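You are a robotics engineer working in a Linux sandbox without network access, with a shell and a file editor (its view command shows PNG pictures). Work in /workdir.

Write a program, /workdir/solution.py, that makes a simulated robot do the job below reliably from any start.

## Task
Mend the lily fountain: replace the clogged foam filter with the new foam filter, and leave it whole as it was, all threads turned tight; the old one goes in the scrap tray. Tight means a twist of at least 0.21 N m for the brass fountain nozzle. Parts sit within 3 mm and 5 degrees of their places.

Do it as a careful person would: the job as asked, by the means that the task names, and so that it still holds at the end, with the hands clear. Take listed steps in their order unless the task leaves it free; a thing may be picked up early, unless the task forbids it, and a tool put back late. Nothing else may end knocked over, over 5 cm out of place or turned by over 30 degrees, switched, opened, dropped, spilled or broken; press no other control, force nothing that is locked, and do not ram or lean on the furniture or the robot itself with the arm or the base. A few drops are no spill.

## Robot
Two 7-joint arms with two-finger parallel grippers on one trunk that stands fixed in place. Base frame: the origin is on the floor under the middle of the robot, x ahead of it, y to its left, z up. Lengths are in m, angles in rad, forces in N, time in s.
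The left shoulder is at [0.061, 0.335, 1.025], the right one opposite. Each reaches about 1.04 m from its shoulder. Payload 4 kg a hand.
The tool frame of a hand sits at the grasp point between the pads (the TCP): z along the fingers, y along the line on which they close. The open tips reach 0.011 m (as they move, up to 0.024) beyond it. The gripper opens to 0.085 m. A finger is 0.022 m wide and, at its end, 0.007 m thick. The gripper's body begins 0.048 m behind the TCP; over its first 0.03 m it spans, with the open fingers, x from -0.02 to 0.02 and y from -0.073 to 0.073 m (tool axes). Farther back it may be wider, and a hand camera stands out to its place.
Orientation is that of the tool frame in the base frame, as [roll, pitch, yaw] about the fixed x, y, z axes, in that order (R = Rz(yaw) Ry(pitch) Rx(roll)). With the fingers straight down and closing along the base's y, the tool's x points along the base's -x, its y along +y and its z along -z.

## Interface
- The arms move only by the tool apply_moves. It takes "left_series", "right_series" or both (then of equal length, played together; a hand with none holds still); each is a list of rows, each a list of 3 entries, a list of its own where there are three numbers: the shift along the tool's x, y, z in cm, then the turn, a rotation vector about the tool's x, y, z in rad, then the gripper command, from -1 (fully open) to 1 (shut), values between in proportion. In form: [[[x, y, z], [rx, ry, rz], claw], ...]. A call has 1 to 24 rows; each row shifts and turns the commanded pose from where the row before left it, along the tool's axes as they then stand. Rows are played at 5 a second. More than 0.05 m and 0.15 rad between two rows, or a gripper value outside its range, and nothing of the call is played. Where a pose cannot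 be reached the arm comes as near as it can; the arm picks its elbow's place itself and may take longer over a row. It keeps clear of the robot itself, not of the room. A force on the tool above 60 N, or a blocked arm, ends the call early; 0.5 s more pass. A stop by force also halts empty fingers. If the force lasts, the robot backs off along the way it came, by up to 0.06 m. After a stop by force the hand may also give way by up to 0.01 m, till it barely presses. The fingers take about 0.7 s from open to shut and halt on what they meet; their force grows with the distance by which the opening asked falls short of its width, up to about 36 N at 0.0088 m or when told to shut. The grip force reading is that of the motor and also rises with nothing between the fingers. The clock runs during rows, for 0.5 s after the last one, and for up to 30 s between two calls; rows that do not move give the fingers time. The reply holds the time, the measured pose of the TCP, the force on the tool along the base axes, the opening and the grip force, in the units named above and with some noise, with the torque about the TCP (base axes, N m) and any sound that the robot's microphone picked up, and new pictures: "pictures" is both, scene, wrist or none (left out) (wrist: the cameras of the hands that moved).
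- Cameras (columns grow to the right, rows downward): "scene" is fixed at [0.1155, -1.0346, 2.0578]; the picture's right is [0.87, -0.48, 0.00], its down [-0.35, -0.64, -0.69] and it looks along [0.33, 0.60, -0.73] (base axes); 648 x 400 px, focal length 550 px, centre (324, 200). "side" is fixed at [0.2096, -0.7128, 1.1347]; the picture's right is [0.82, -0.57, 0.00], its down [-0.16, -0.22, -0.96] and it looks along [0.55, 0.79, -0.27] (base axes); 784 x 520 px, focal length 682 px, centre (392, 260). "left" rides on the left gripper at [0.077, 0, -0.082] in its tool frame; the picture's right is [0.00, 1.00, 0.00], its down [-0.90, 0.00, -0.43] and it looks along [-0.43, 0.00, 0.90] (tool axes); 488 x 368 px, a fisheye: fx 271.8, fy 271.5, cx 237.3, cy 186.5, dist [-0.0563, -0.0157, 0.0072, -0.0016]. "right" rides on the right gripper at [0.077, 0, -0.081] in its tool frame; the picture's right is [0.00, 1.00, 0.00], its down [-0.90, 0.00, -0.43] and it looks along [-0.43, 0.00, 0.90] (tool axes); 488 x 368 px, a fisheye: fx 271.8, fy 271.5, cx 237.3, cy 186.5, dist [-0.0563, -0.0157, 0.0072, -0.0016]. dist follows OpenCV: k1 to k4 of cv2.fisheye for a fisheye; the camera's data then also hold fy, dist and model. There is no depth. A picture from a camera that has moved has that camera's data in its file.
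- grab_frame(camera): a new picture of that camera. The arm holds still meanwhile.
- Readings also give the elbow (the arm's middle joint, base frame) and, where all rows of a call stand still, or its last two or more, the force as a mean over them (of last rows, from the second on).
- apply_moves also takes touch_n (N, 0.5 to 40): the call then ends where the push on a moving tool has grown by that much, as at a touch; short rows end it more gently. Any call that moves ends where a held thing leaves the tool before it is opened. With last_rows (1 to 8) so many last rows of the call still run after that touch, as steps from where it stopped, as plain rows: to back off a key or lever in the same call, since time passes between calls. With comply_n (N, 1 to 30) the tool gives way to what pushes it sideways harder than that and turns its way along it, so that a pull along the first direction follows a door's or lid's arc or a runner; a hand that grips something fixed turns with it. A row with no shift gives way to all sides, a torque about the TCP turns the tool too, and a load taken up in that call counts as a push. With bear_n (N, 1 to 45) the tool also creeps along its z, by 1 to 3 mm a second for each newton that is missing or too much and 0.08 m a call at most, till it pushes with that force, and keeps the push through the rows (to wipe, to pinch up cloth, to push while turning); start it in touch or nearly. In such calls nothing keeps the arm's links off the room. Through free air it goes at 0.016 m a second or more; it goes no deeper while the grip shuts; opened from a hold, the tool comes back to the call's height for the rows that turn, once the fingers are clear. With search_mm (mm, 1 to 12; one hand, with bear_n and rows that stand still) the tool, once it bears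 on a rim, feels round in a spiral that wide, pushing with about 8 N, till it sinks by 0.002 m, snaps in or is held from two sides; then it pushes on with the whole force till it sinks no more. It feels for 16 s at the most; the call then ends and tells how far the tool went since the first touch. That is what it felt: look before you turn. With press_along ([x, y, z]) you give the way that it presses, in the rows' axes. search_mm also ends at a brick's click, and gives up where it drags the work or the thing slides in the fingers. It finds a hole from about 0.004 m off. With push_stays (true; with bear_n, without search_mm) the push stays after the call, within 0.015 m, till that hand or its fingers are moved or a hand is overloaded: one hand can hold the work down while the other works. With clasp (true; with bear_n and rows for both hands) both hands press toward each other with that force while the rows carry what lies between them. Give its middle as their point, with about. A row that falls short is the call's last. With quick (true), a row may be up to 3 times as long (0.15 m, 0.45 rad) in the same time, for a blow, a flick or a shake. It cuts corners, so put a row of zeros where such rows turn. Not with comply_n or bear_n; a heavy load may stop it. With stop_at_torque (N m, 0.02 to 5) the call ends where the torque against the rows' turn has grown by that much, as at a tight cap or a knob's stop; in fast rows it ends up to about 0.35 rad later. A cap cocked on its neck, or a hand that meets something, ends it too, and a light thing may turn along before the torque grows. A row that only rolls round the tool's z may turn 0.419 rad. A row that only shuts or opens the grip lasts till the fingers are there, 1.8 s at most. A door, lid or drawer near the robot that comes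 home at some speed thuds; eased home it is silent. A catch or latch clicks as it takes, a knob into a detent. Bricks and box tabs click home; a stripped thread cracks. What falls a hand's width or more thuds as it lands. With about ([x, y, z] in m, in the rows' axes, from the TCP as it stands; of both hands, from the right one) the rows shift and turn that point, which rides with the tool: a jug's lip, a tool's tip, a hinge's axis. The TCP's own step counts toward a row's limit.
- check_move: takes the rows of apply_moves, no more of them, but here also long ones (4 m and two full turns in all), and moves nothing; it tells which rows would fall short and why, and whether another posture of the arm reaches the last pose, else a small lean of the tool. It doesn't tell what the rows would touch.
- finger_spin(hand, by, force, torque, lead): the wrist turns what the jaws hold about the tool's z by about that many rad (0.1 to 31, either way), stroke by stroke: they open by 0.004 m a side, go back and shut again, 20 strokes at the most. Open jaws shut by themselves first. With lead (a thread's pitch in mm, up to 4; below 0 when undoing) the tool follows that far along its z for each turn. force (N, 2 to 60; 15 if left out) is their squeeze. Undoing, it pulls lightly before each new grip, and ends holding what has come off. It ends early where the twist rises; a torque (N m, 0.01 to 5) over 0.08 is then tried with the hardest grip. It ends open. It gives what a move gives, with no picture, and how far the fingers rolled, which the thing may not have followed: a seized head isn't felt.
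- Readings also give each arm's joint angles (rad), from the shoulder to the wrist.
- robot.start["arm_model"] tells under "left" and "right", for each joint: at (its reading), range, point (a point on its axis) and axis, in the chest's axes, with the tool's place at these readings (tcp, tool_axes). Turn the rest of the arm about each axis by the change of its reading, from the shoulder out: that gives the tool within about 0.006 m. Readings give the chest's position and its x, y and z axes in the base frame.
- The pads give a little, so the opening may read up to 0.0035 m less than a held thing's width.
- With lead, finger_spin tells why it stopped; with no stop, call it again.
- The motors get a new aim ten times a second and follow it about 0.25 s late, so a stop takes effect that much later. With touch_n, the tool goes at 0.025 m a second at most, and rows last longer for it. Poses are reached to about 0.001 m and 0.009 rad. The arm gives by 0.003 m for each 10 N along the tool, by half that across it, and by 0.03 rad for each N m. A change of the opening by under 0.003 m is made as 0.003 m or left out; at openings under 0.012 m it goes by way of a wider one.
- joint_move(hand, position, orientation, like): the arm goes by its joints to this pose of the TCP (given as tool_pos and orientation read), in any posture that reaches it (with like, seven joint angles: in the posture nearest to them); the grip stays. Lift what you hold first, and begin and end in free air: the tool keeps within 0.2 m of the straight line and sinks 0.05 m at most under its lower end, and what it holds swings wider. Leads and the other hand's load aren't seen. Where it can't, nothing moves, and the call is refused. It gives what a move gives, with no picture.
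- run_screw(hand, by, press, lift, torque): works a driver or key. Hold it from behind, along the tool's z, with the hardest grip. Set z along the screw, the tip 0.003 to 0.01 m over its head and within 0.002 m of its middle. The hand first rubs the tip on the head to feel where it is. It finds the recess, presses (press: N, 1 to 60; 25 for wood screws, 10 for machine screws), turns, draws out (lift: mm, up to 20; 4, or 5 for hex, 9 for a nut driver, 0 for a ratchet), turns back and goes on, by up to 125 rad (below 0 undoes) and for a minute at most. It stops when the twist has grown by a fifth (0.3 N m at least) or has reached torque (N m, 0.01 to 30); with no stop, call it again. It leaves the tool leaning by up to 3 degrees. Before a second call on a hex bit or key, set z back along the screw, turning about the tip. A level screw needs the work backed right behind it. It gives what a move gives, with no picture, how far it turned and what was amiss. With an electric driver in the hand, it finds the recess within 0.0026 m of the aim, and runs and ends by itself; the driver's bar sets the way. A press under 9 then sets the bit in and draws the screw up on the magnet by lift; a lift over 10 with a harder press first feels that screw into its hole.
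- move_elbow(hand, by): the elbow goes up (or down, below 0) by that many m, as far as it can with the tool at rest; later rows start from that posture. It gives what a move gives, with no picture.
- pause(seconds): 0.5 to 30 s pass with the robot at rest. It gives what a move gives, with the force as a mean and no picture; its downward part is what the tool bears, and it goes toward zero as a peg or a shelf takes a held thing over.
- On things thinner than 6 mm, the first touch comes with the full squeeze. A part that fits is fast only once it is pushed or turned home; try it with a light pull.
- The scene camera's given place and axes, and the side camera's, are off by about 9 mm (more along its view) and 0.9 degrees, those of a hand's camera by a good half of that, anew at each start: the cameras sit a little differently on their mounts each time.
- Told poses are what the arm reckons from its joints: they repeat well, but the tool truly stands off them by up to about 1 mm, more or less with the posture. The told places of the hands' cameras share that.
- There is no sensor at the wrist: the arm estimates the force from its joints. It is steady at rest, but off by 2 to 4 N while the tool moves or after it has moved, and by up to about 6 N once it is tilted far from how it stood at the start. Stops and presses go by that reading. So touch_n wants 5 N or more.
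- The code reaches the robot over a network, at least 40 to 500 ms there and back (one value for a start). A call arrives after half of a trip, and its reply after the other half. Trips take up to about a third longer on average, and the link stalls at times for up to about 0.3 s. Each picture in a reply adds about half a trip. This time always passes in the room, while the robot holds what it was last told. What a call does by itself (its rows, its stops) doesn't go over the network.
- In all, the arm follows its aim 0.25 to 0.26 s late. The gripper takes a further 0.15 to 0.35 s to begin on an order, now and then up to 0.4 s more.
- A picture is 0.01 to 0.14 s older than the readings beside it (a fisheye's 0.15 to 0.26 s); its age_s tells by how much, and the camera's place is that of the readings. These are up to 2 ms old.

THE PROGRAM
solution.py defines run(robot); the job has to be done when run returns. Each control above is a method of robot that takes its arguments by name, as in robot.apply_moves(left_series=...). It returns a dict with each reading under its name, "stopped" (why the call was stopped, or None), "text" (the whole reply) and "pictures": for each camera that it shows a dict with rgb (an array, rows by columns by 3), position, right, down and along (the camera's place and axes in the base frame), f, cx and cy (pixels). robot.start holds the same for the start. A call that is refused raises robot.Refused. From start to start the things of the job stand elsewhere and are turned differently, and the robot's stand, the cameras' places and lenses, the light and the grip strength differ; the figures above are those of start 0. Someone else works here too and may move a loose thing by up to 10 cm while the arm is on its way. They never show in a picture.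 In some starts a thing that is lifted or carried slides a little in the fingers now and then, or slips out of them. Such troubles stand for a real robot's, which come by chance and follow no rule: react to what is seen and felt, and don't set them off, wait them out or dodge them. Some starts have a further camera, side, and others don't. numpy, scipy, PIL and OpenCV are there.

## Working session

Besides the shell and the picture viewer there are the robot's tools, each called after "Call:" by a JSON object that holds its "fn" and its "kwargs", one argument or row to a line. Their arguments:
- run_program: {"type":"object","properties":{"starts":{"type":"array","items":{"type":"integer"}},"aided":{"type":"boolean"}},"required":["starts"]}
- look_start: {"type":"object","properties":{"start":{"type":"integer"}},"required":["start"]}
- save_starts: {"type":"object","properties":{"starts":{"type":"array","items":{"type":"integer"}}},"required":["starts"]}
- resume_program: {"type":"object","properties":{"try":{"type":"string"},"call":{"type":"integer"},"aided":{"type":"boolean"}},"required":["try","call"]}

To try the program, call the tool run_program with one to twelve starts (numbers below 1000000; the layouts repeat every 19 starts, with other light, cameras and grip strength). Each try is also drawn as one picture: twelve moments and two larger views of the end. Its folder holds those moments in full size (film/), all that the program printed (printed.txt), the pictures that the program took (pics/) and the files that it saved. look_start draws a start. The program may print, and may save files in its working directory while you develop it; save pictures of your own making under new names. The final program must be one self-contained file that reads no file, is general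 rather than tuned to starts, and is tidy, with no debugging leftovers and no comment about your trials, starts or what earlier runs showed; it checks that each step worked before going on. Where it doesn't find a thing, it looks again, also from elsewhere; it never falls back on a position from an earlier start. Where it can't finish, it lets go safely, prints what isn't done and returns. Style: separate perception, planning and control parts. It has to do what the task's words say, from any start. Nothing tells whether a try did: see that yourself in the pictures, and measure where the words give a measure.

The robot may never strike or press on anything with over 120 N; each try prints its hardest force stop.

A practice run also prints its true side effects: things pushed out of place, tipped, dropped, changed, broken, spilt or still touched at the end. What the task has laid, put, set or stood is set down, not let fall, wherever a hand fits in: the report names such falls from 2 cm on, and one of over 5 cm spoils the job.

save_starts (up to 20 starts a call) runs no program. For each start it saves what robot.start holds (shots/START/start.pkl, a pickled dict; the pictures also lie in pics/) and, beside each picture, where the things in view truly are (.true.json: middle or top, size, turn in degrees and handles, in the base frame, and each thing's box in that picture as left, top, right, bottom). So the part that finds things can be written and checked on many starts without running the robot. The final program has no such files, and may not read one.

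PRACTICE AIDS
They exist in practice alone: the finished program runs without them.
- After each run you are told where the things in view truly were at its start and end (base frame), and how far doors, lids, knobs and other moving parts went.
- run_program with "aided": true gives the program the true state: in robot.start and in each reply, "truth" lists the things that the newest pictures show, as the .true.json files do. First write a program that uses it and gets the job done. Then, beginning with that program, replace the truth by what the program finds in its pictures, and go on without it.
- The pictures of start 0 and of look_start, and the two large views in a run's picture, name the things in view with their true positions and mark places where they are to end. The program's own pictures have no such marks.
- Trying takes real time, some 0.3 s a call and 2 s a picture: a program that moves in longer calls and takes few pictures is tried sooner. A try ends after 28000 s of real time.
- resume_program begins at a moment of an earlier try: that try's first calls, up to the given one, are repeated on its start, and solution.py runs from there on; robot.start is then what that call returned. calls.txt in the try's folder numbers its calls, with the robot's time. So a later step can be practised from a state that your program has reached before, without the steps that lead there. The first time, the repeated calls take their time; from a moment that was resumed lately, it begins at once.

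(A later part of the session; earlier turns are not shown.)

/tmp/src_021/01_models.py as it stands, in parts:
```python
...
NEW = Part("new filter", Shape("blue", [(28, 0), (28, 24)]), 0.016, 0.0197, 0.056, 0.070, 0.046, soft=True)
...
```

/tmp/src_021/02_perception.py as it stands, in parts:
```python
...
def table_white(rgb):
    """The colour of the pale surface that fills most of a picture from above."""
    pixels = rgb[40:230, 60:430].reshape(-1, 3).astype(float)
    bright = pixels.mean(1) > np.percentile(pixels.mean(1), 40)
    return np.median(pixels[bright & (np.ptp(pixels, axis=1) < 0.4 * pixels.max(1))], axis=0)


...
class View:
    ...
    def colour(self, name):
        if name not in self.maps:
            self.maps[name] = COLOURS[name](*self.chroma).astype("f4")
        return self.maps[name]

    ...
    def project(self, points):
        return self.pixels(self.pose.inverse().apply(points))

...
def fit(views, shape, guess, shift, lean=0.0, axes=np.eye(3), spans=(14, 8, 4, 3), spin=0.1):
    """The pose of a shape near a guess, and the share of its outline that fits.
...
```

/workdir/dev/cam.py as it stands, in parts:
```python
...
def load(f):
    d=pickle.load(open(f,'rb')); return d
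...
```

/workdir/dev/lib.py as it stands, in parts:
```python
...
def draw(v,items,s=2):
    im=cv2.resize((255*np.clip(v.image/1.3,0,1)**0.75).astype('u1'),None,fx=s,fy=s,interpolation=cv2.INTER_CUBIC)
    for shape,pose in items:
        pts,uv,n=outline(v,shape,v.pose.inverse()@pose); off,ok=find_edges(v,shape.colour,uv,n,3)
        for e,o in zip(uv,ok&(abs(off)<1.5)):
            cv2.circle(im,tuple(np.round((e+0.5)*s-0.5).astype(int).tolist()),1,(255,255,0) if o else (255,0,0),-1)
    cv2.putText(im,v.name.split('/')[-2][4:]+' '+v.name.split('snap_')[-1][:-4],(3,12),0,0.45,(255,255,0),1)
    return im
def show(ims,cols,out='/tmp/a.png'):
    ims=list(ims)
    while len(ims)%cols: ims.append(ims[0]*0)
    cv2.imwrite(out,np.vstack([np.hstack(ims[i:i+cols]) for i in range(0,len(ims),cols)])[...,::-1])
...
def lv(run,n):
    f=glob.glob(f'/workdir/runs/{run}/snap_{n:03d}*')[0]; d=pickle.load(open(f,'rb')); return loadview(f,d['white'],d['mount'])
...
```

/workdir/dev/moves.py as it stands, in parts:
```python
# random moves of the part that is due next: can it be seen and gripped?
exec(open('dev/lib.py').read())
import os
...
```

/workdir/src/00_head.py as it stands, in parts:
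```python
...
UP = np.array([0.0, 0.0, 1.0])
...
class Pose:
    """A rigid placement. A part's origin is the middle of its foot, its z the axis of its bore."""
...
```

View /tmp/a.png

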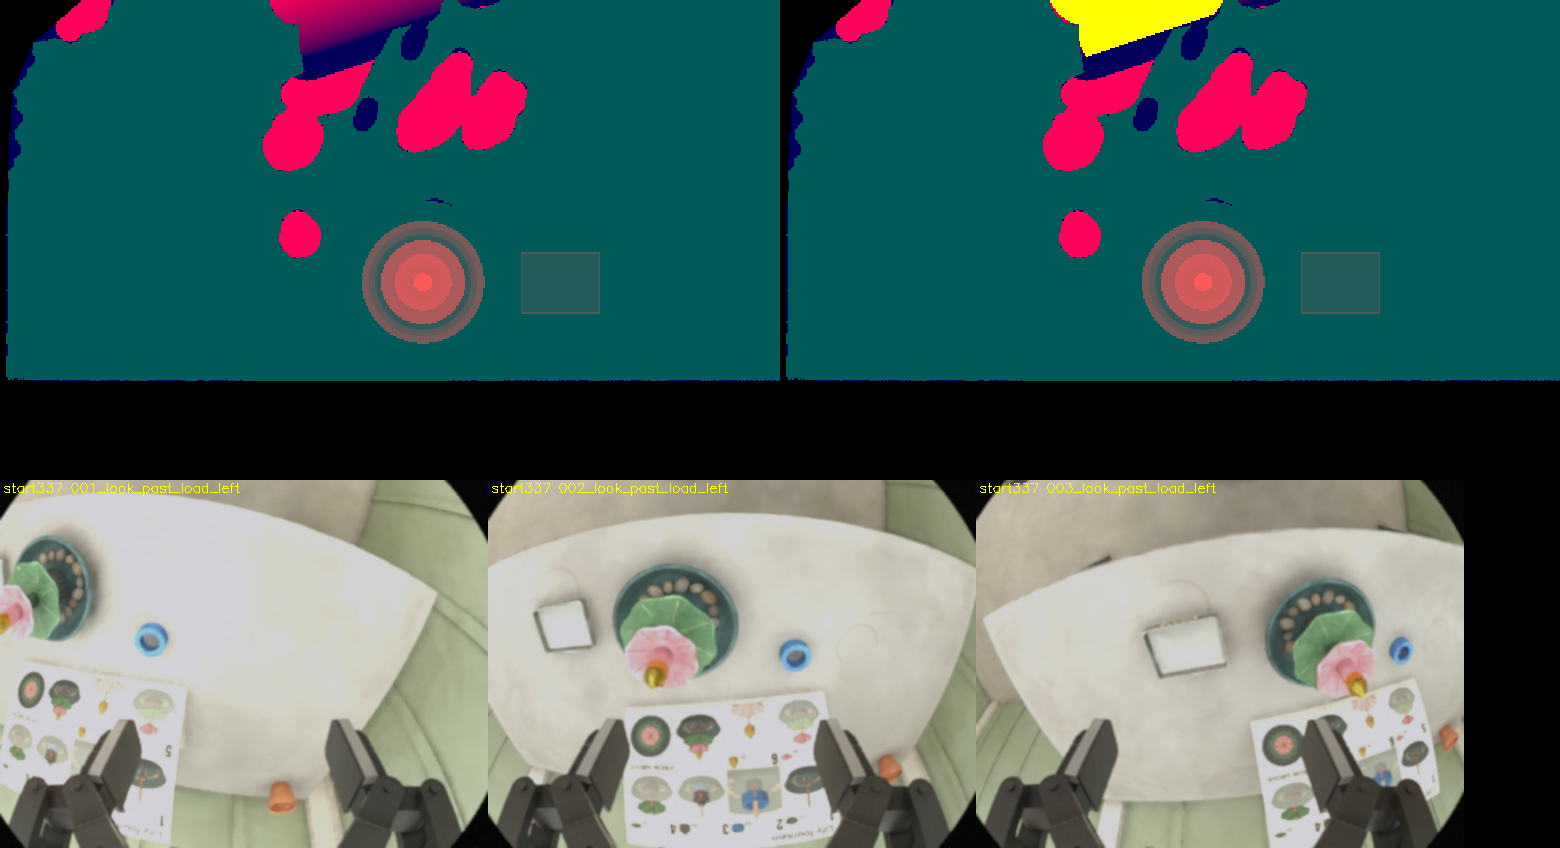

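```bash
cd /workdir; cat src/02_perception.py; grep -n "find_part\|calibrate" runs/026_start337/log.txt | head -8; grep -n "snap" runs/026_start337/log.txt | sed -n 16,26p
```

```text
# --------------------------------------------------------------------------------- perception

def ramp(x, zero, one):
    return np.clip((x - zero) / (one - zero), 0, 1)


# How well a pixel fits each colour, from log(red / green), log(blue / green), its brightness
# and whether its red alone is overexposed, which washes out pink.
COLOURS = {
    "blue": lambda a, b, v, glare: ramp(a, -0.2, -0.35) * ramp(b, 0.2, 0.33),
    "teal": lambda a, b, v, glare: ramp(a, -0.1, -0.22) * ramp(abs(b - 0.02), 0.2, 0.13),
    "green": lambda a, b, v, glare: ramp(a, -0.17, -0.3) * ramp(b, -0.12, -0.22),
    "pink": lambda a, b, v, glare: np.maximum(ramp(a, 0.15, 0.3) * ramp(b, -0.08, 0.0), glare * ramp(b, 0.03, 0.07)),
    "brass": lambda a, b, v, glare: ramp(b, -0.35, -0.6) * ramp(a, 0.0, 0.1) * ramp(v, 0.08, 0.14),
    "brown": lambda a, b, v, glare: ramp(abs(a - 0.1), 0.16, 0.09) * ramp(abs(b + 0.52), 0.26, 0.17),
    "grey": lambda a, b, v, glare: (ramp(np.hypot(a + 0.02, b - 0.02) - 0.012 / v, 0.16, 0.08)
                                    * np.interp(v, (0.2, 0.58, 0.78), (1, 0.6, 0))),
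}


def table_white(rgb):
    """The colour of the pale surface that fills most of a picture from above."""
    pixels = rgb[40:230, 60:430].reshape(-1, 3).astype(float)
    bright = pixels.mean(1) > np.percentile(pixels.mean(1), 40)
    return np.median(pixels[bright & (np.ptp(pixels, axis=1) < 0.4 * pixels.max(1))], axis=0)


def sample(image, uv):
    return cv2.remap(image, uv[..., 0].astype("f4"), uv[..., 1].astype("f4"), cv2.INTER_LINEAR,
                     borderMode=cv2.BORDER_REPLICATE)


class View:
    """A picture of the hand's fisheye camera. The mount is the error of its told place and axes."""

    def __init__(self, picture, tool, opening, white, mount):
        self.lens, self.tool, self.opening = picture, tool, opening
        left, _, right = np.linalg.svd(np.array([picture["right"], picture["down"], picture["along"]]).T)
        self.told = Pose(np.array(picture["position"]), left @ right)
        rgb = cv2.GaussianBlur(picture["rgb"].astype("f4"), (0, 0), 0.7)
        self.image = (rgb + 2) / (white + 2).astype("f4")
        log, glare = np.log(self.image), ramp(rgb[..., 0], 238, 248) * ramp(rgb[..., 0] - rgb[..., 1], 5, 12)
        self.chroma = (log[..., 0] - log[..., 1], log[..., 2] - log[..., 1], self.image.max(2), glare)
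        self.maps = {}
        self.relief = None    # where given, the heights of things that may stand in the line of sight
        self.remount(mount)

    def camera(self, mount):
        return self.told @ Pose(mount[:3], rot(mount[3:6]))

    def remount(self, mount):
        self.pose = self.camera(mount)
        rows, columns = np.indices(self.image.shape[:2])
        self.hidden = np.hypot(columns - self.lens["cx"], rows - self.lens["cy"]) > 0.96 * self.lens["f"]
        for box in finger_boxes(self.opening):
            self.hide(self.tool.apply(np.array(list(itertools.product(*box.T)))))

    def hide(self, points):
        """Leaves out what lies behind the convex hull of these points."""
        mask = np.zeros(self.hidden.shape, "u1")
        cv2.fillConvexPoly(mask, cv2.convexHull(np.round(self.project(points)).astype("i4")), 1)
        self.hidden |= cv2.dilate(mask, np.ones((9, 9), "u1")) > 0

    def colour(self, name):
        if name not in self.maps:
            self.maps[name] = COLOURS[name](*self.chroma).astype("f4")
        return self.maps[name]

    def distorted(self, angle):
        return angle * np.polyval([*self.lens["dist"][::-1], 1], np.minimum(angle, 1.3) ** 2)

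    def pixels(self, points):
        """Projects points given in the camera's frame."""
        radius = np.hypot(points[..., 0], points[..., 1]) + 1e-12
        scale = self.distorted(np.arctan2(radius, points[..., 2])) / radius
        return np.stack([self.lens["cx"] + self.lens["f"] * scale * points[..., 0],
                         self.lens["cy"] + self.lens["fy"] * scale * points[..., 1]], -1)

    def project(self, points):
        return self.pixels(self.pose.inverse().apply(points))

    def sees(self, uv):
        height, width = self.hidden.shape
        u, v = np.round(uv).astype(int).reshape(-1, 2).T
        seen = (u >= 3) & (u < width - 3) & (v >= 3) & (v < height - 3)
        seen[seen] = ~self.hidden[v[seen], u[seen]]
        return seen.reshape(uv.shape[:-1])

    def blocked(self, points):
        """Which of these points are behind the relief."""
        lines = points[:, None] + np.linspace(0.05, 0.9, 18)[:, None] * (self.pose.p - points)[:, None]
        return (lines[..., 2] < self.relief[cell_of(lines)]).any(1)

    def ray(self, u, v):
        x, y = (u - self.lens["cx"]) / self.lens["f"], (v - self.lens["cy"]) / self.lens["fy"]
        angles = np.linspace(0, 1.3, 261)
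        angle = np.interp(math.hypot(x, y), self.distorted(angles), angles)
        return self.pose.R @ (math.sin(angle) * heading(math.atan2(y, x)) + math.cos(angle) * UP)

    def patches(self, colour, most=4):
        """The rays through the largest patches of a colour."""
        mask = ((self.colour(colour) > 0.5) & ~self.hidden).astype("u1")
        _, _, stats, middles = cv2.connectedComponentsWithStats(cv2.morphologyEx(mask, cv2.MORPH_OPEN, np.ones((3, 3))))
        order = 1 + np.argsort(-stats[1:, cv2.CC_STAT_AREA])
        return [self.ray(*middles[i]) for i in order[:most] if stats[i, cv2.CC_STAT_AREA] >= 20]


def outline(view, shape, placed):
    """Points along the visible outline of a shape placed in the camera's frame.

    Returns them in the shape's frame, as pixels, and their outward normals in the picture.
    """
    loops = []
    for piece in shape.pieces:
        uv = view.pixels(placed.apply(piece))
        hull = cv2.convexHull(uv.astype("f4"), returnPoints=False)[:, 0]
        hull = np.r_[hull, hull[0]]
        arc = np.r_[0, np.cumsum(np.linalg.norm(np.diff(uv[hull], axis=0), axis=1))]
        along = np.linspace(0, arc[-1], int(np.clip(arc[-1] / 3, 16, 220)), endpoint=False)
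        k = np.searchsorted(arc, along, side="right") - 1
        share = ((along - arc[k]) / np.maximum(arc[k + 1] - arc[k], 1e-9))[:, None]
        points = piece[hull[k]] * (1 - share) + piece[hull[k + 1]] * share
        edge = view.pixels(placed.apply(points))
        tangent = np.roll(edge, -1, 0) - np.roll(edge, 1, 0)
        normals = np.c_[tangent[:, 1], -tangent[:, 0]] / (np.linalg.norm(tangent, axis=1)[:, None] + 1e-12)
        on_surface = abs(wrap(hull[k + 1] - hull[k], Shape.STEPS)) <= 2    # no chord from lobe to lobe
        loops.append((points, edge, normals, on_surface))
    kept = []
    for points, edge, normals, keep in loops:
        keep = keep & view.sees(edge)
        if view.relief is not None:
            keep &= ~view.blocked((view.pose @ placed).apply(points))
        for _, other, other_normals, _ in loops:
            if other is not edge:
                keep &= (edge @ other_normals.T - (other * other_normals).sum(1)).max(1) > 1.0
        kept.append((points[keep], edge[keep], normals[keep]))
    return [np.vstack(column) for column in zip(*kept)]


def find_edges(view, colour, uv, normals, span):
    """How many pixels out along each normal the colour ends, and whether it does so within the span."""
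    if not len(uv):
        return np.zeros(0), np.zeros(0, bool)
    step = 0.5
    offsets = np.arange(-span - 4, span + 4 + step, step)
    lines = uv[:, None] + offsets[None, :, None] * normals[:, None]
    profile = ndimage.gaussian_filter1d(sample(view.image, lines), 1.2, axis=1)
    slope = np.linalg.norm(np.gradient(profile, axis=1), axis=2)
    fits = ndimage.uniform_filter1d(sample(view.colour(colour), lines), 5, axis=1)
    contrast = np.roll(fits, 5, 1) - np.roll(fits, -5, 1)
    peak = (slope >= np.roll(slope, 1, 1)) & (slope > np.roll(slope, -1, 1))
    usable = peak & (abs(offsets) <= span) & (contrast > 0.3) & view.sees(lines)
    score = usable * np.sqrt(slope) * contrast * np.exp(-0.5 * (offsets / span) ** 2)
    rows, best = np.arange(len(uv)), np.clip(score.argmax(1), 1, len(offsets) - 2)
    before, at, after = slope[rows, best - 1], slope[rows, best], slope[rows, best + 1]
    between = np.clip(0.5 * (before - after) / np.minimum(before - 2 * at + after, -1e-9), -1, 1)
    return offsets[best] + step * between, score[rows, best] > 0


def refine(layout, sigma, spans):
    """Fits parameters so that the outlines meet the edges in the pictures, from coarse to fine.

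    layout(x) lists (view, shape, its pose in the camera's frame); sigma is how far each parameter
    is expected to stray from 0. Returns the parameters and the share of the outlines that fits.
    """
    sigma = np.array(sigma, float)
    x = np.zeros(len(sigma))
    for span in spans:
        matches, total = [], 0
        for view, shape, placed in layout(x):
            points, uv, normals = outline(view, shape, placed)
            offsets, found = find_edges(view, shape.colour, uv, normals, span)
            matches.append((points[found], (uv + offsets[:, None] * normals)[found], normals[found]))
            total += len(points)

        def misses(x):
            return np.concatenate([((view.pixels(placed.apply(points)) - edges) * normals).sum(1)
                                   for (view, _, placed), (points, edges, normals) in zip(layout(x), matches)])

        for _ in range(3):
            miss = misses(x)
            slopes = np.array([(misses(x + step) - miss) / 1e-3 for step in np.diag(sigma * 1e-3)])
            weighted = slopes / (1 + (miss / max(0.6, span / 5)) ** 2)
            x = x - sigma * np.linalg.solve(weighted @ slopes.T + np.eye(len(x)), weighted @ miss + x / sigma)
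    return x, (abs(misses(x)) < 1.5).sum() / max(total, 20)


def fit(views, shape, guess, shift, lean=0.0, axes=np.eye(3), spans=(14, 8, 4, 3), spin=0.1):
    """The pose of a shape near a guess, and the share of its outline that fits.

    shift and lean are the expected errors along the three axes and about them, spin that about its own axis.
    """
    sigma = np.r_[np.broadcast_to(shift, 3), np.broadcast_to(lean, 3), spin * shape.lobed]
    free = np.flatnonzero(sigma)

    def pose(x):
        full = np.zeros(7)
        full[free] = x
        spun = Pose(guess.p, guess.R @ rot(full[6] * UP))
        return spun.turned(axes @ full[3:6], guess.on_axis(shape.height / 2)).moved(axes @ full[:3])

    def layout(x):
        placed = pose(x)
        return [(view, shape, view.pose.inverse() @ placed) for view in views]

    x, support = refine(layout, sigma[free], spans)
    return pose(x), support


def fit_lobes(views, shape, guess, *limits, trust=0.0):
    """As fit, for a dish that may be turned anyhow about its axis. Another turn than the guessed one has to fit better by trust."""
    fits = [fit(views, shape, Pose(guess.p, guess.R @ rot(k * math.pi / 16 * UP)), *limits) for k in range(4 if shape.lobed else 1)]
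    best = max(fits, key=lambda result: result[1])
    return best if best[1] > fits[0][1] + trust else fits[0]


def fit_held(view, part, shape, held):
    """The pose in the tool frame of a part between the pads, which can slide and turn only along them."""
    def near(guess, shift, lean):
        return fit([view], shape, view.tool @ guess, (shift, 0.0005, shift), (0, lean, 0), view.tool.R, (20, 10, 5, 3), spin=0.0)

    pose, support = near(held, 0.003, 0.05)
    if support < 0.5:
        sunk = (held.moved(view.tool.R.T @ UP * -sink) for sink in (0.0, 0.008))
        guesses = [pose.turned([0, turn, 0], pose.on_axis(part.hold)) for pose in sunk for turn in (-0.35, 0.0, 0.35)]
        other, other_support = max((near(guess, 0.006, 0.2) for guess in guesses), key=lambda result: result[1])
        if other_support > support + 0.15:
            pose, support = other, other_support
    return view.tool.inverse() @ pose, support


def crossings(views, colour):
    """Points where the rays to patches of a colour in two views meet."""
    points = []
    for first, second in itertools.combinations(views, 2):
        for a, b in itertools.product(first.patches(colour), second.patches(colour)):
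            s, t = np.linalg.lstsq(np.c_[a, -b], second.pose.p - first.pose.p, rcond=None)[0]
            p, q = first.pose.p + s * a, second.pose.p + t * b
            if a @ b < 0.995 and min(s, t) > 0.05 and norm(p - q) < 0.025:
                points.append((p + q) / 2)
    return points


def find_fountain(views):
    """Roughly where the middle of the whole fountain's foot is, or None."""
    def layout(foot):
        return [(view, shape, view.pose.inverse() @ Pose(foot + seat * UP)) for view in views
                for shape, seat in ((BASIN, 0.0), (LARGE.shape, LARGE.seat), (SMALL.shape, SMALL.seat))]

    best, best_support = None, 0.2
    for point in crossings(views, SMALL.shape.colour)[:12]:
        guess = point - (SMALL.seat + 0.02) * UP
        shift, support = refine(lambda x: layout(guess + x), [0.02] * 3, (12, 8, 4))
        if support > best_support:
            best, best_support = guess + shift, support
    return best


def calibrate(views, mount, foot, poses):
    """Fits the camera's mount and the fountain's place together, from views of the whole fountain.

    Returns the mount, the foot, the poses of the given parts and the share of the outlines that fits.
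    """
    def placed(x):
        return {part: Pose(foot + x[6:9] + part.seat * UP, pose.R @ rot(turn * part.shape.lobed * UP))
                for (part, pose), turn in zip(poses.items(), x[9:])}

    def layout(x):
        things = [(BASIN, Pose(foot + x[6:9]))] + [(part.shape, pose) for part, pose in placed(x).items()]
        cameras = [view.camera(mount + x[:6]).inverse() for view in views]
        return [(view, shape, camera @ pose) for view, camera in zip(views, cameras) for shape, pose in things]

    x, support = refine(layout, [0.005] * 3 + [0.01] * 3 + [0.01] * 3 + [0.1] * len(poses), (16, 10, 6, 4, 3))
    return mount + x[:6], foot + x[6:9], placed(x), support

8:  =calibrate mount [ 6.6  1.3  0.6  2.4 -0.1  2.5] foot [580.2  48.2 741.1]  sup 0.63
15:  =calibrate mount [ 2.2 -1.5  4.1  4.2 -0.5  5. ] foot [578.9  44.  736.9]  sup 0.60
16:     find_part in survey: [([652.0, 248.0, 734.0], 0.19, 0.58)]
32:     find_part in search: []
42:     find_part in search: []
50:     find_part in search: [([635.0, 245.0, 758.0], 0.99, 0.18)]
57:     find_part in inspect: [([636.0, 245.0, 755.0], 0.91, 0.26)]
73:     find_part in search: []
41:   snap 16 look_past_load
45:   snap 17 look_past_load
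47:   snap 18 look_past_load
49:   snap 19 look_past_load
52:   snap 20 look_past_load
54:   snap 21 look_past_load
56:   snap 22 look_past_load
61:   snap 23 look_past_load
63:   snap 24 look_past_load
65:   snap 25 look_past_load
68:   snap 26 look_past_load
```

```bash
cd /workdir; cat src/01_models.py
```

```text
# ------------------------------------------------------------------------------------- models

class Shape:
    """A round body made of convex pieces, each given by its rings.

    A ring is (radius, height) in mm; a third figure is the depth of the eight lobes of a rim.
    A hollow body also has the rings of its upper face, from the axis outward. The mouths are
    the heights at which a dark bore shows from below and from above.
    """
    STEPS = 64

    def __init__(self, colour, *pieces, hollow=None, mouths=None):
        angles = np.linspace(0, 2 * math.pi, self.STEPS, endpoint=False)

        def ring(radius, height, lobes=0.0):
            radii = radius + lobes * np.cos(8 * angles)
            return np.c_[radii * np.cos(angles), radii * np.sin(angles), np.full(self.STEPS, height)] / 1000

        self.colour = colour
        self.hollow = None if hollow is None else np.array(hollow).T / 1000
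        self.mouths = None if mouths is None else np.array(mouths) / 1000
        self.pieces = [np.vstack([ring(*r) for r in piece]) for piece in pieces]
        self.points = np.vstack(self.pieces)
        self.height = self.points[:, 2].max()
        self.radius = np.hypot(*self.points[:, :2].T).max()
        widest = max(self.pieces, key=lambda piece: piece[:, 0].max())
        self.bulk = (widest[:, 2].min() + widest[:, 2].max()) / 2    # the height about which most of it lies
        self.lobed = any(len(r) > 2 for piece in pieces for r in piece)

    def squashed(self, width):
        """The shape pressed to this width along its y."""
        shape = copy.copy(self)
        shape.pieces = [piece * (1, min(width / 2 / self.radius, 1), 1) for piece in self.pieces]
        return shape


@dataclass(frozen=True, eq=False)
class Part:
    """A part and the way it is held. Held in another way, it still equals itself."""
    name: str
    shape: Shape
    seat: float            # height of its foot over the table when it sits on the fountain
    hold: float            # height on its axis at which the pads take it
    width: float           # its diameter there
    opening: float         # of the fingers that come to take it
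    squeeze: float         # the opening asked for to hold it
    tilt: float = 0.75     # the hand leans this much, so that the pipe passes in front of its body
    depth: float = 0.0073  # how far beyond the TCP the pads hold it
    soft: bool = False

    def __eq__(self, other):
        return isinstance(other, Part) and self.name == other.name

    def __hash__(self):
        return hash(self.name)


BASIN = Shape("teal", [(78, 0), (87.6, 15), (94.6, 30), (101.1, 43.1), (100.3, 45)],    # with the pump's core and the pipe
              hollow=[(5, 171), (6, 45), (17, 45), (18, 16), (35, 16), (36, 8), (78, 8), (81, 25), (90, 30), (91, 45), (102, 45)])
OLD = Part("clogged filter", Shape("brown", [(28, 0), (28, 24)]), 0.016, 0.0197, 0.056, 0.070, 0.048, soft=True)
NEW = Part("new filter", Shape("blue", [(28, 0), (28, 24)]), 0.016, 0.0197, 0.056, 0.070, 0.046, soft=True)
COVER = Part("pump cover", Shape("grey", [(35.2, 0), (35.2, 35), (34.9, 35.8)], [(15.9, 36), (15.9, 57.6)], mouths=(33, 57.6)),
             0.016, 0.0567, 0.032, 0.054, 0.020)
LARGE = Part("large dish", Shape("green", [(22, 0), (68, 18.9, 2.4), (66.1, 20.8, 2.4)], [(13.9, 10), (13.9, 44.6)],
                                 hollow=[(14, 45), (15, 10), (35, 10), (64, 21), (70, 21)]), 0.074, 0.0386, 0.028, 0.050, 0.015)
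SMALL = Part("small dish", Shape("pink", [(23, 0), (23, 6)], [(23, 6), (46, 19.1, 1.5), (44.2, 20.9, 1.5)], [(14, 10), (14, 39.9)],
                                 hollow=[(14, 40), (15, 10), (24, 10), (43, 21), (47, 21)]), 0.119, 0.0346, 0.028, 0.050, 0.015)
NOZZLE = Part("nozzle", Shape("brass", [(13.4, 0), (13.5, 16.7), (10.2, 22), (6.8, 28), (3.3, 34)]),
              0.159, 0.0095, 0.027, 0.049, 0.0, tilt=0.0, depth=0.015)
FOUND = (OLD, COVER, LARGE, SMALL, NOZZLE)    # on the pipe from the bottom up
MENDED = (NEW, COVER, LARGE, SMALL, NOZZLE)
WAYS = {part: [part] for part in (NEW, *FOUND)}    # to hold each part, the usual one first
WAYS[COVER].append(replace(COVER, hold=0.018, width=0.070, opening=0.085, squeeze=0.063))    # by its drum

PIPE_TOP, CORE_TOP = 0.171, 0.045
THREAD_PITCH = 0.00125
TRAY = (0.13, 0.10, 0.022)
TRAY_FLOOR = 0.004

SHOULDER = np.array([0.061, 0.335, 1.025])    # of the left arm, which does the work
UPPER_ARM, FOREARM, WRIST_TO_TCP = 0.4208, 0.3143, 0.31
FULL_OPENING = 0.085
CAMERA = np.array([0.077, 0, -0.082])         # in the tool frame
HAND_BODY = np.array([                        # boxes in the tool frame: palm, wrist and camera
    [(-0.022, -0.042, -0.13), (0.022, 0.042, -0.048)],
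    [(-0.055, -0.040, -0.115), (0.045, 0.040, -0.077)],
    [(-0.045, -0.045, -0.21), (0.082, 0.045, -0.133)],
    [(0.040, -0.022, -0.133), (0.080, 0.022, -0.085)],
    [(0.075, -0.022, -0.102), (0.097, 0.022, -0.078)]])


def finger_boxes(width):
    """Boxes in the tool frame that hold the pads and their links at this opening."""
    half, tip = width / 2, 0.024 - 0.013 * (width / FULL_OPENING) ** 2
    one_side = ((0.011, half, half + 0.008, tip - 0.038, tip),
                (0.011, half, half + 0.018, tip - 0.045, tip - 0.022),
                (0.014, half + 0.002, half + 0.031, tip - 0.060, tip - 0.038),
                (0.020, 0.012, max(0.062, half + 0.031), -0.09, tip - 0.055))
    return np.array([[(-x, side * y0, z0), (x, side * y1, z1)] for side in (-1, 1) for x, y0, y1, z0, z1 in one_side])


@dataclass(frozen=True)
class Hand:
    """A pose of the hand whose fingers close along a level line.

    The fingers point straight down at tilt 0 and lean toward the azimuth as the tilt grows; the
    camera is then underneath. The azimuth isn't wrapped, so it also tells how the wrist is wound.
    """
    p: np.ndarray
    azimuth: float
    tilt: float

    @cached_property
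    def pose(self):
        return Pose(self.p, rot(self.azimuth * UP) @ rot([0, -self.tilt, 0]) @ np.diag([-1.0, 1.0, -1.0]))

    def moved(self, shift):
        return replace(self, p=self.p + shift)

    def toward(self, other, share):
        return Hand(self.p + share * (other.p - self.p), self.azimuth + share * (other.azimuth - self.azimuth),
                    self.tilt + share * (other.tilt - self.tilt))


def outward(point):
    """The azimuth from the shoulder to a point."""
    return bearing(point - SHOULDER)
```

```bash
cd /workdir; export OMP_NUM_THREADS=1; cat > /tmp/t2.py <<'E'
exec(open('dev/lib.py').read())
run='026_start337'
vs=[lv(run,n) for n in (10,11,20,21,22,23,24,25)]
P=Pose(np.array([0.654,0.25,0.738]))
ims=[]
for v in vs:
    uv=v.project(P.p+0.012*UP); u,w=np.round(uv).astype(int)
    im=draw(v,[(NEW.shape,P)],4)
    c=np.repeat(np.repeat((v.colour('blue')*255).astype('u1'),4,0),4,1); c=np.dstack([c]*3)
    pad=lambda a:np.pad(a,((240,240),(240,240),(0,0)))[w*4+240-180:w*4+240+180,u*4+240-180:u*4+240+180]
    ims.append(np.vstack([pad(im),pad(c)]))
    m=(np.hypot(*(np.indices(v.hidden.shape)-np.array([w,u])[:,None,None]))<25)&(v.chroma[0]<-0.3)
    print(v.white, [np.percentile(c[m],[10,50,90]).round(2).tolist() for c in v.chroma[:3]], fit([v],NEW.shape,P,(0.01,0.01,0),0)[1])
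show(ims,4)
im=cv2.imread('/tmp/a.png'); cv2.imwrite('/tmp/a.png',cv2.resize(im,None,fx=0.8,fy=0.8,interpolation=cv2.INTER_AREA))
E
python3 /tmp/t2.py
```

```text
[255. 255. 246.] [[-0.56, -0.49, -0.36], [0.1, 0.21, 0.38], [0.66, 0.98, 1.03]] 0.3888888888888889
[255. 255. 246.] [[-0.53, -0.48, -0.36], [0.09, 0.2, 0.37], [0.67, 0.98, 1.03]] 0.38235294117647056
[255. 255. 246.] [[-0.57, -0.51, -0.41], [0.09, 0.24, 0.41], [0.57, 0.97, 1.04]] 0.43636363636363634
[255. 255. 246.] [[-0.57, -0.52, -0.4], [0.16, 0.29, 0.4], [0.53, 0.95, 1.04]] 0.4444444444444444
[255. 255. 246.] [[-0.56, -0.52, -0.4], [0.19, 0.3, 0.41], [0.52, 0.93, 1.04]] 0.5
[255. 255. 246.] [[-0.56, -0.49, -0.36], [0.1, 0.19, 0.38], [0.67, 0.98, 1.03]] 0.3888888888888889
[255. 255. 246.] [[-0.56, -0.5, -0.35], [0.19, 0.29, 0.39], [0.58, 0.92, 1.03]] 0.5882352941176471
[255. 255. 246.] [[-0.57, -0.49, -0.36], [0.23, 0.33, 0.41], [0.51, 0.81, 1.01]] 0.8076923076923077
```

View /tmp/a.png

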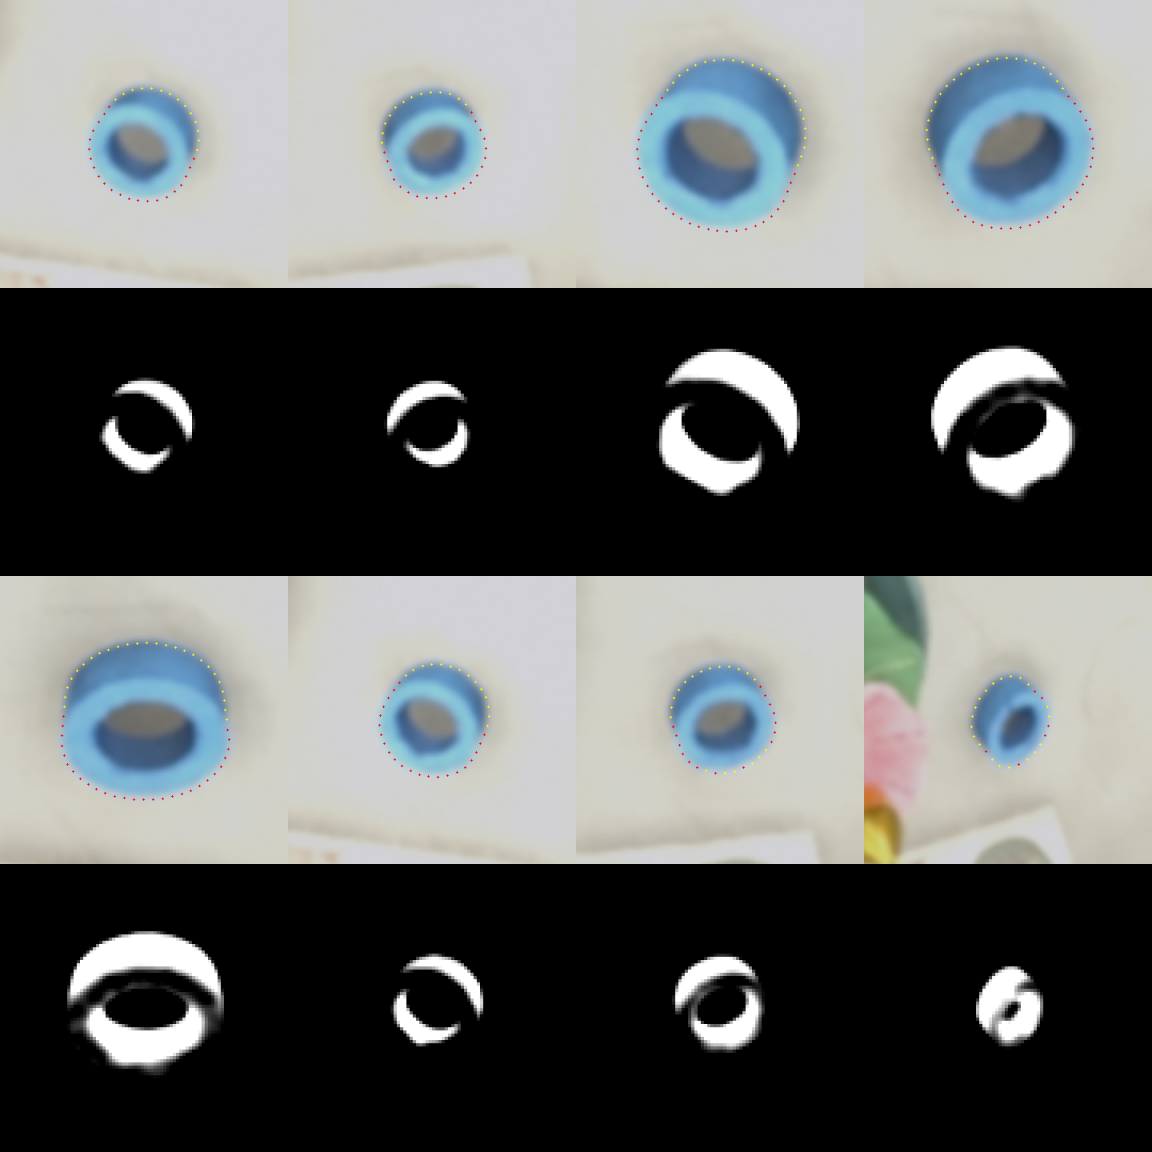

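```bash
cd /workdir; export OMP_NUM_THREADS=1; ls dev shots 2>/dev/null | tr '\n' ' '; echo; cat dev/plain.py; cat > /tmp/t3.py <<'E'
exec(open('dev/lib.py').read())
import os
rows=[]
for r in sorted(glob.glob('runs/0*_start*')):
    f=glob.glob(r+'/snap_001*')
    if f:
        d=pickle.load(open(f[0],'rb')); w=table_white(d['pic']['rgb'])
    else:
        p=sorted(glob.glob(r+'/pics/*left.png'))
        if len(p)<2: continue
        w=table_white(cv2.imread(p[1])[...,::-1])
    rows.append((int(r.split('start')[1]),r[5:],w))
seen={}
for k,r,w in rows: seen[k]=(r,w)
o=sorted(seen.values(),key=lambda x:-x[1].mean())
print(len(o)); print([(r,w.astype(int).tolist()) for r,w in o[:14]]); print([(r,w.astype(int).tolist()) for r,w in o[-6:]])
E
python3 /tmp/t3.py
```

```text
dev: aided1.py arm0.py base.py cal0.npy cal0.py cal1.pkl cal2.pkl cal3.pkl cam.py colstat.py core.py cov.py drops.json drops_old.json e1.py e2.py e3.py e4.py e5.py e6.py e7.py e8.py ed.py ev.sh findall.py glare.py groups.py inhand.py lib.py mont.py moves.py phantom.py plain.py plan.py prof.pkl prof.py reach.py rect.py sheet.py still.py t1.py t2.py t3.py t4.py t5.py t6.py t7.py top.py wrap.py  shots: 0 1 10 11 12 13 14 15 16 17 18 2 200 201 202 203 204 205 206 207 208 209 210 211 212 213 214 215 216 217 218 219 220 221 222 223 224 225 226 227 228 229 230 231 232 233 234 235 236 237 238 239 3 4 5 6 7 8 9 
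# views of a plain run, rebuilt from its pics/
exec(open('/workdir/dev/lib.py').read())
import json
from PIL import Image
_l,_,_r=np.linalg.svd(np.array([[0,1,0],[-0.9,0,-0.43],[-0.43,0,0.9]]).T); CAM=Pose(CAMERA,_l@_r)
def pfiles(run): return [f for f in sorted(glob.glob(f'/workdir/runs/{run}/pics/*_left.png'),key=lambda f:int(f.split('/')[-1].split('_')[0]))][1:]
def pview(f,white=None,mount=np.zeros(6),opening=0.085):
    d=json.load(open(f[:-3]+'json')); d['rgb']=np.array(Image.open(f).convert('RGB'))
    l,_,r=np.linalg.svd(np.array([d['right'],d['down'],d['along']]).T); tool=Pose(np.array(d['position']),l@r)@CAM.inverse()
    if white is None: white=table_white(d['rgb'])
    v=View(d,tool,opening,white,mount); v.white=white; v.name=f.replace('pics/','snap_'); return v
def psite(run):
    F=pfiles(run); w=pview(F[0]).white; V=[pview(f,w) for f in F[:6]]; foot=find_fountain(V[:3]); mount=np.zeros(6)
    poses={p:fit_lobes(V[:3],p.shape,Pose(foot+p.seat*UP),0.005)[0] for p in FOUND[2:]}
    for vs in (V[:3],V[:3],V,V):
        mount,foot,poses,sup=calibrate(vs,mount,foot,poses)
        for v in V: v.remount(mount)
    bare=bare_table(V[:3],foot); s=Site(foot,{p:Pose(p.seat*UP) for p in (NEW,*FOUND)},bare)
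    s.tray=find_tray(V[:3],tray_places(bare,foot)); s.explain(s.tray.p,0.082)
    return s,w,mount,F
85
[('026_start337', [255, 255, 246]), ('015_start104', [251, 241, 221]), ('019_start301', [244, 234, 209]), ('025_start324', [245, 228, 201]), ('015_start101', [229, 221, 205]), ('021_start322', [229, 215, 198]), ('018_start4', [216, 205, 188]), ('019_start305', [208, 200, 194]), ('015_start99', [205, 208, 185]), ('015_start109', [209, 200, 185]), ('026_start341', [209, 197, 186]), ('015_start96', [213, 201, 177]), ('020_start32', [198, 194, 190]), ('018_start12', [201, 191, 185])]
[('020_start25', [150, 140, 123]), ('020_start13', [146, 141, 123]), ('022_start314', [143, 134, 123]), ('022_start6', [147, 130, 112]), ('015_start108', [139, 131, 119]), ('018_start3', [140, 129, 116])]
```

Call:
{"fn": "save_starts", "kwargs": {
  "starts": [1000,1001,1002,1003,1004,1005,1006,1007,1008,1009,1010,1011,1012,1013,1014,1015,1016,1017,1018,1019]
}}

```text
shots/1000: start.pkl, pics/000_scene.true.json, pics/000_right.true.json, pics/000_left.true.json, pics/000_side.true.json
shots/1001: start.pkl, pics/000_scene.true.json, pics/000_right.true.json, pics/000_left.true.json, pics/000_side.true.json
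shots/1002: start.pkl, pics/000_scene.true.json, pics/000_right.true.json, pics/000_left.true.json, pics/000_side.true.json
shots/1003: start.pkl, pics/000_scene.true.json, pics/000_right.true.json, pics/000_left.true.json, pics/000_side.true.json
shots/1004: start.pkl, pics/000_scene.true.json, pics/000_right.true.json, pics/000_left.true.json, pics/000_side.true.json
shots/1005: start.pkl, pics/000_scene.true.json, pics/000_right.true.json, pics/000_left.true.json, pics/000_side.true.json
shots/1006: start.pkl, pics/000_scene.true.json, pics/000_right.true.json, pics/000_left.true.json, pics/000_side.true.json
shots/1007: start.pkl, pics/000_scene.true.json, pics/000_right.true.json, pics/000_left.true.json, pics/000_side.true.json
shots/1008: start.pkl, pics/000_scene.true.json, pics/000_right.true.json, pics/000_left.true.json, pics/000_side.true.json
shots/1009: start.pkl, pics/000_scene.true.json, pics/000_right.true.json, pics/000_left.true.json, pics/000_side.true.json
shots/1010: start.pkl, pics/000_scene.true.json, pics/000_right.true.json, pics/000_left.true.json, pics/000_side.true.json
shots/1011: start.pkl, pics/000_scene.true.json, pics/000_right.true.json, pics/000_left.true.json, pics/000_side.true.json
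shots/1012: start.pkl, pics/000_scene.true.json, pics/000_right.true.json, pics/000_left.true.json, pics/000_side.true.json
shots/1013: start.pkl, pics/000_scene.true.json, pics/000_right.true.json, pics/000_left.true.json, pics/000_side.true.json
shots/1014: start.pkl, pics/000_scene.true.json, pics/000_right.true.json, pics/000_left.true.json, pics/000_side.true.json
shots/1015: start.pkl, pics/000_scene.true.json, pics/000_right.true.json, pics/000_left.true.json, pics/000_side.true.json
shots/1016: start.pkl, pics/000_scene.true.json, pics/000_right.true.json, pics/000_left.true.json, pics/000_side.true.json
shots/1017: start.pkl, pics/000_scene.true.json, pics/000_right.true.json, pics/000_left.true.json, pics/000_side.true.json
shots/1018: start.pkl, pics/000_scene.true.json, pics/000_right.true.json, pics/000_left.true.json, pics/000_side.true.json
shots/1019: start.pkl, pics/000_scene.true.json, pics/000_right.true.json, pics/000_left.true.json, pics/000_side.true.json
```

Call:
{"fn": "save_starts", "kwargs": {
  "starts": [1020,1021,1022,1023,1024,1025,1026,1027,1028,1029,1030,1031,1032,1033,1034,1035,1036,1037,1038,1039]
}}

```text
shots/1020: start.pkl, pics/000_scene.true.json, pics/000_right.true.json, pics/000_left.true.json, pics/000_side.true.json
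shots/1021: start.pkl, pics/000_scene.true.json, pics/000_right.true.json, pics/000_left.true.json, pics/000_side.true.json
shots/1022: start.pkl, pics/000_scene.true.json, pics/000_right.true.json, pics/000_left.true.json, pics/000_side.true.json
shots/1023: start.pkl, pics/000_scene.true.json, pics/000_right.true.json, pics/000_left.true.json, pics/000_side.true.json
shots/1024: start.pkl, pics/000_scene.true.json, pics/000_right.true.json, pics/000_left.true.json, pics/000_side.true.json
shots/1025: start.pkl, pics/000_scene.true.json, pics/000_right.true.json, pics/000_left.true.json, pics/000_side.true.json
shots/1026: start.pkl, pics/000_scene.true.json, pics/000_right.true.json, pics/000_left.true.json, pics/000_side.true.json
shots/1027: start.pkl, pics/000_scene.true.json, pics/000_right.true.json, pics/000_left.true.json, pics/000_side.true.json
shots/1028: start.pkl, pics/000_scene.true.json, pics/000_right.true.json, pics/000_left.true.json, pics/000_side.true.json
shots/1029: start.pkl, pics/000_scene.true.json, pics/000_right.true.json, pics/000_left.true.json, pics/000_side.true.json
shots/1030: start.pkl, pics/000_scene.true.json, pics/000_right.true.json, pics/000_left.true.json, pics/000_side.true.json
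shots/1031: start.pkl, pics/000_scene.true.json, pics/000_right.true.json, pics/000_left.true.json, pics/000_side.true.json
shots/1032: start.pkl, pics/000_scene.true.json, pics/000_right.true.json, pics/000_left.true.json, pics/000_side.true.json
shots/1033: start.pkl, pics/000_scene.true.json, pics/000_right.true.json, pics/000_left.true.json, pics/000_side.true.json
shots/1034: start.pkl, pics/000_scene.true.json, pics/000_right.true.json, pics/000_left.true.json, pics/000_side.true.json
shots/1035: start.pkl, pics/000_scene.true.json, pics/000_right.true.json, pics/000_left.true.json, pics/000_side.true.json
shots/1036: start.pkl, pics/000_scene.true.json, pics/000_right.true.json, pics/000_left.true.json, pics/000_side.true.json
shots/1037: start.pkl, pics/000_scene.true.json, pics/000_right.true.json, pics/000_left.true.json, pics/000_side.true.json
shots/1038: start.pkl, pics/000_scene.true.json, pics/000_right.true.json, pics/000_left.true.json, pics/000_side.true.json
shots/1039: start.pkl, pics/000_scene.true.json, pics/000_right.true.json, pics/000_left.true.json, pics/000_side.true.json
```

Call:
{"fn": "save_starts", "kwargs": {
  "starts": [1040,1041,1042,1043,1044,1045,1046,1047,1048,1049,1050,1051,1052,1053,1054,1055,1056,1057,1058,1059]
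}}

```text
shots/1040: start.pkl, pics/000_scene.true.json, pics/000_right.true.json, pics/000_left.true.json, pics/000_side.true.json
shots/1041: start.pkl, pics/000_scene.true.json, pics/000_right.true.json, pics/000_left.true.json, pics/000_side.true.json
shots/1042: start.pkl, pics/000_scene.true.json, pics/000_right.true.json, pics/000_left.true.json, pics/000_side.true.json
shots/1043: start.pkl, pics/000_scene.true.json, pics/000_right.true.json, pics/000_left.true.json, pics/000_side.true.json
shots/1044: start.pkl, pics/000_scene.true.json, pics/000_right.true.json, pics/000_left.true.json, pics/000_side.true.json
shots/1045: start.pkl, pics/000_scene.true.json, pics/000_right.true.json, pics/000_left.true.json, pics/000_side.true.json
shots/1046: start.pkl, pics/000_scene.true.json, pics/000_right.true.json, pics/000_left.true.json, pics/000_side.true.json
shots/1047: start.pkl, pics/000_scene.true.json, pics/000_right.true.json, pics/000_left.true.json, pics/000_side.true.json
shots/1048: start.pkl, pics/000_scene.true.json, pics/000_right.true.json, pics/000_left.true.json, pics/000_side.true.json
shots/1049: start.pkl, pics/000_scene.true.json, pics/000_right.true.json, pics/000_left.true.json, pics/000_side.true.json
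shots/1050: start.pkl, pics/000_scene.true.json, pics/000_right.true.json, pics/000_left.true.json, pics/000_side.true.json
shots/1051: start.pkl, pics/000_scene.true.json, pics/000_right.true.json, pics/000_left.true.json, pics/000_side.true.json
shots/1052: start.pkl, pics/000_scene.true.json, pics/000_right.true.json, pics/000_left.true.json, pics/000_side.true.json
shots/1053: start.pkl, pics/000_scene.true.json, pics/000_right.true.json, pics/000_left.true.json, pics/000_side.true.json
shots/1054: start.pkl, pics/000_scene.true.json, pics/000_right.true.json, pics/000_left.true.json, pics/000_side.true.json
shots/1055: start.pkl, pics/000_scene.true.json, pics/000_right.true.json, pics/000_left.true.json, pics/000_side.true.json
shots/1056: start.pkl, pics/000_scene.true.json, pics/000_right.true.json, pics/000_left.true.json, pics/000_side.true.json
shots/1057: start.pkl, pics/000_scene.true.json, pics/000_right.true.json, pics/000_left.true.json, pics/000_side.true.json
shots/1058: start.pkl, pics/000_scene.true.json, pics/000_right.true.json, pics/000_left.true.json, pics/000_side.true.json
shots/1059: start.pkl, pics/000_scene.true.json, pics/000_right.true.json, pics/000_left.true.json, pics/000_side.true.json
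```

```bash
cd /workdir; export OMP_NUM_THREADS=1; cat > /tmp/t4.py <<'E'
exec(open('dev/lib.py').read())
rows=[]
for d in glob.glob('shots/*'):
    im=cv2.imread(d+'/pics/000_left.png')[...,::-1]
    rows.append((int(d.split('/')[1]),table_white(im),im))
rows.sort(key=lambda x:-x[1].mean())
print(len(rows)); print([(k,w.astype(int).tolist()) for k,w,_ in rows[:14]]); print([(k,w.astype(int).tolist()) for k,w,_ in rows[-6:]])
print(table_white(cv2.imread(sorted(glob.glob('runs/026_start337/pics/*left.png'))[0])[...,::-1]))
ims=[cv2.putText(np.ascontiguousarray(im),str(k),(5,20),0,0.7,(255,0,0),2) for k,w,im in rows[:6]+rows[-3:]]
show(ims,3)
E
python3 /tmp/t4.py
```

```text
119
[(1013, [224, 223, 210]), (228, [229, 217, 194]), (225, [231, 215, 192]), (1051, [231, 213, 185]), (1018, [220, 207, 190]), (1004, [213, 207, 191]), (1020, [220, 205, 184]), (236, [212, 204, 189]), (14, [220, 203, 181]), (221, [203, 200, 197]), (1021, [214, 202, 184]), (205, [214, 206, 179]), (12, [204, 193, 186]), (217, [195, 198, 189])]
[(1043, [143, 132, 115]), (1, [136, 127, 109]), (1048, [132, 124, 112]), (201, [131, 120, 108]), (1019, [132, 121, 100]), (203, [130, 116, 97])]
[255. 255. 245.]
```

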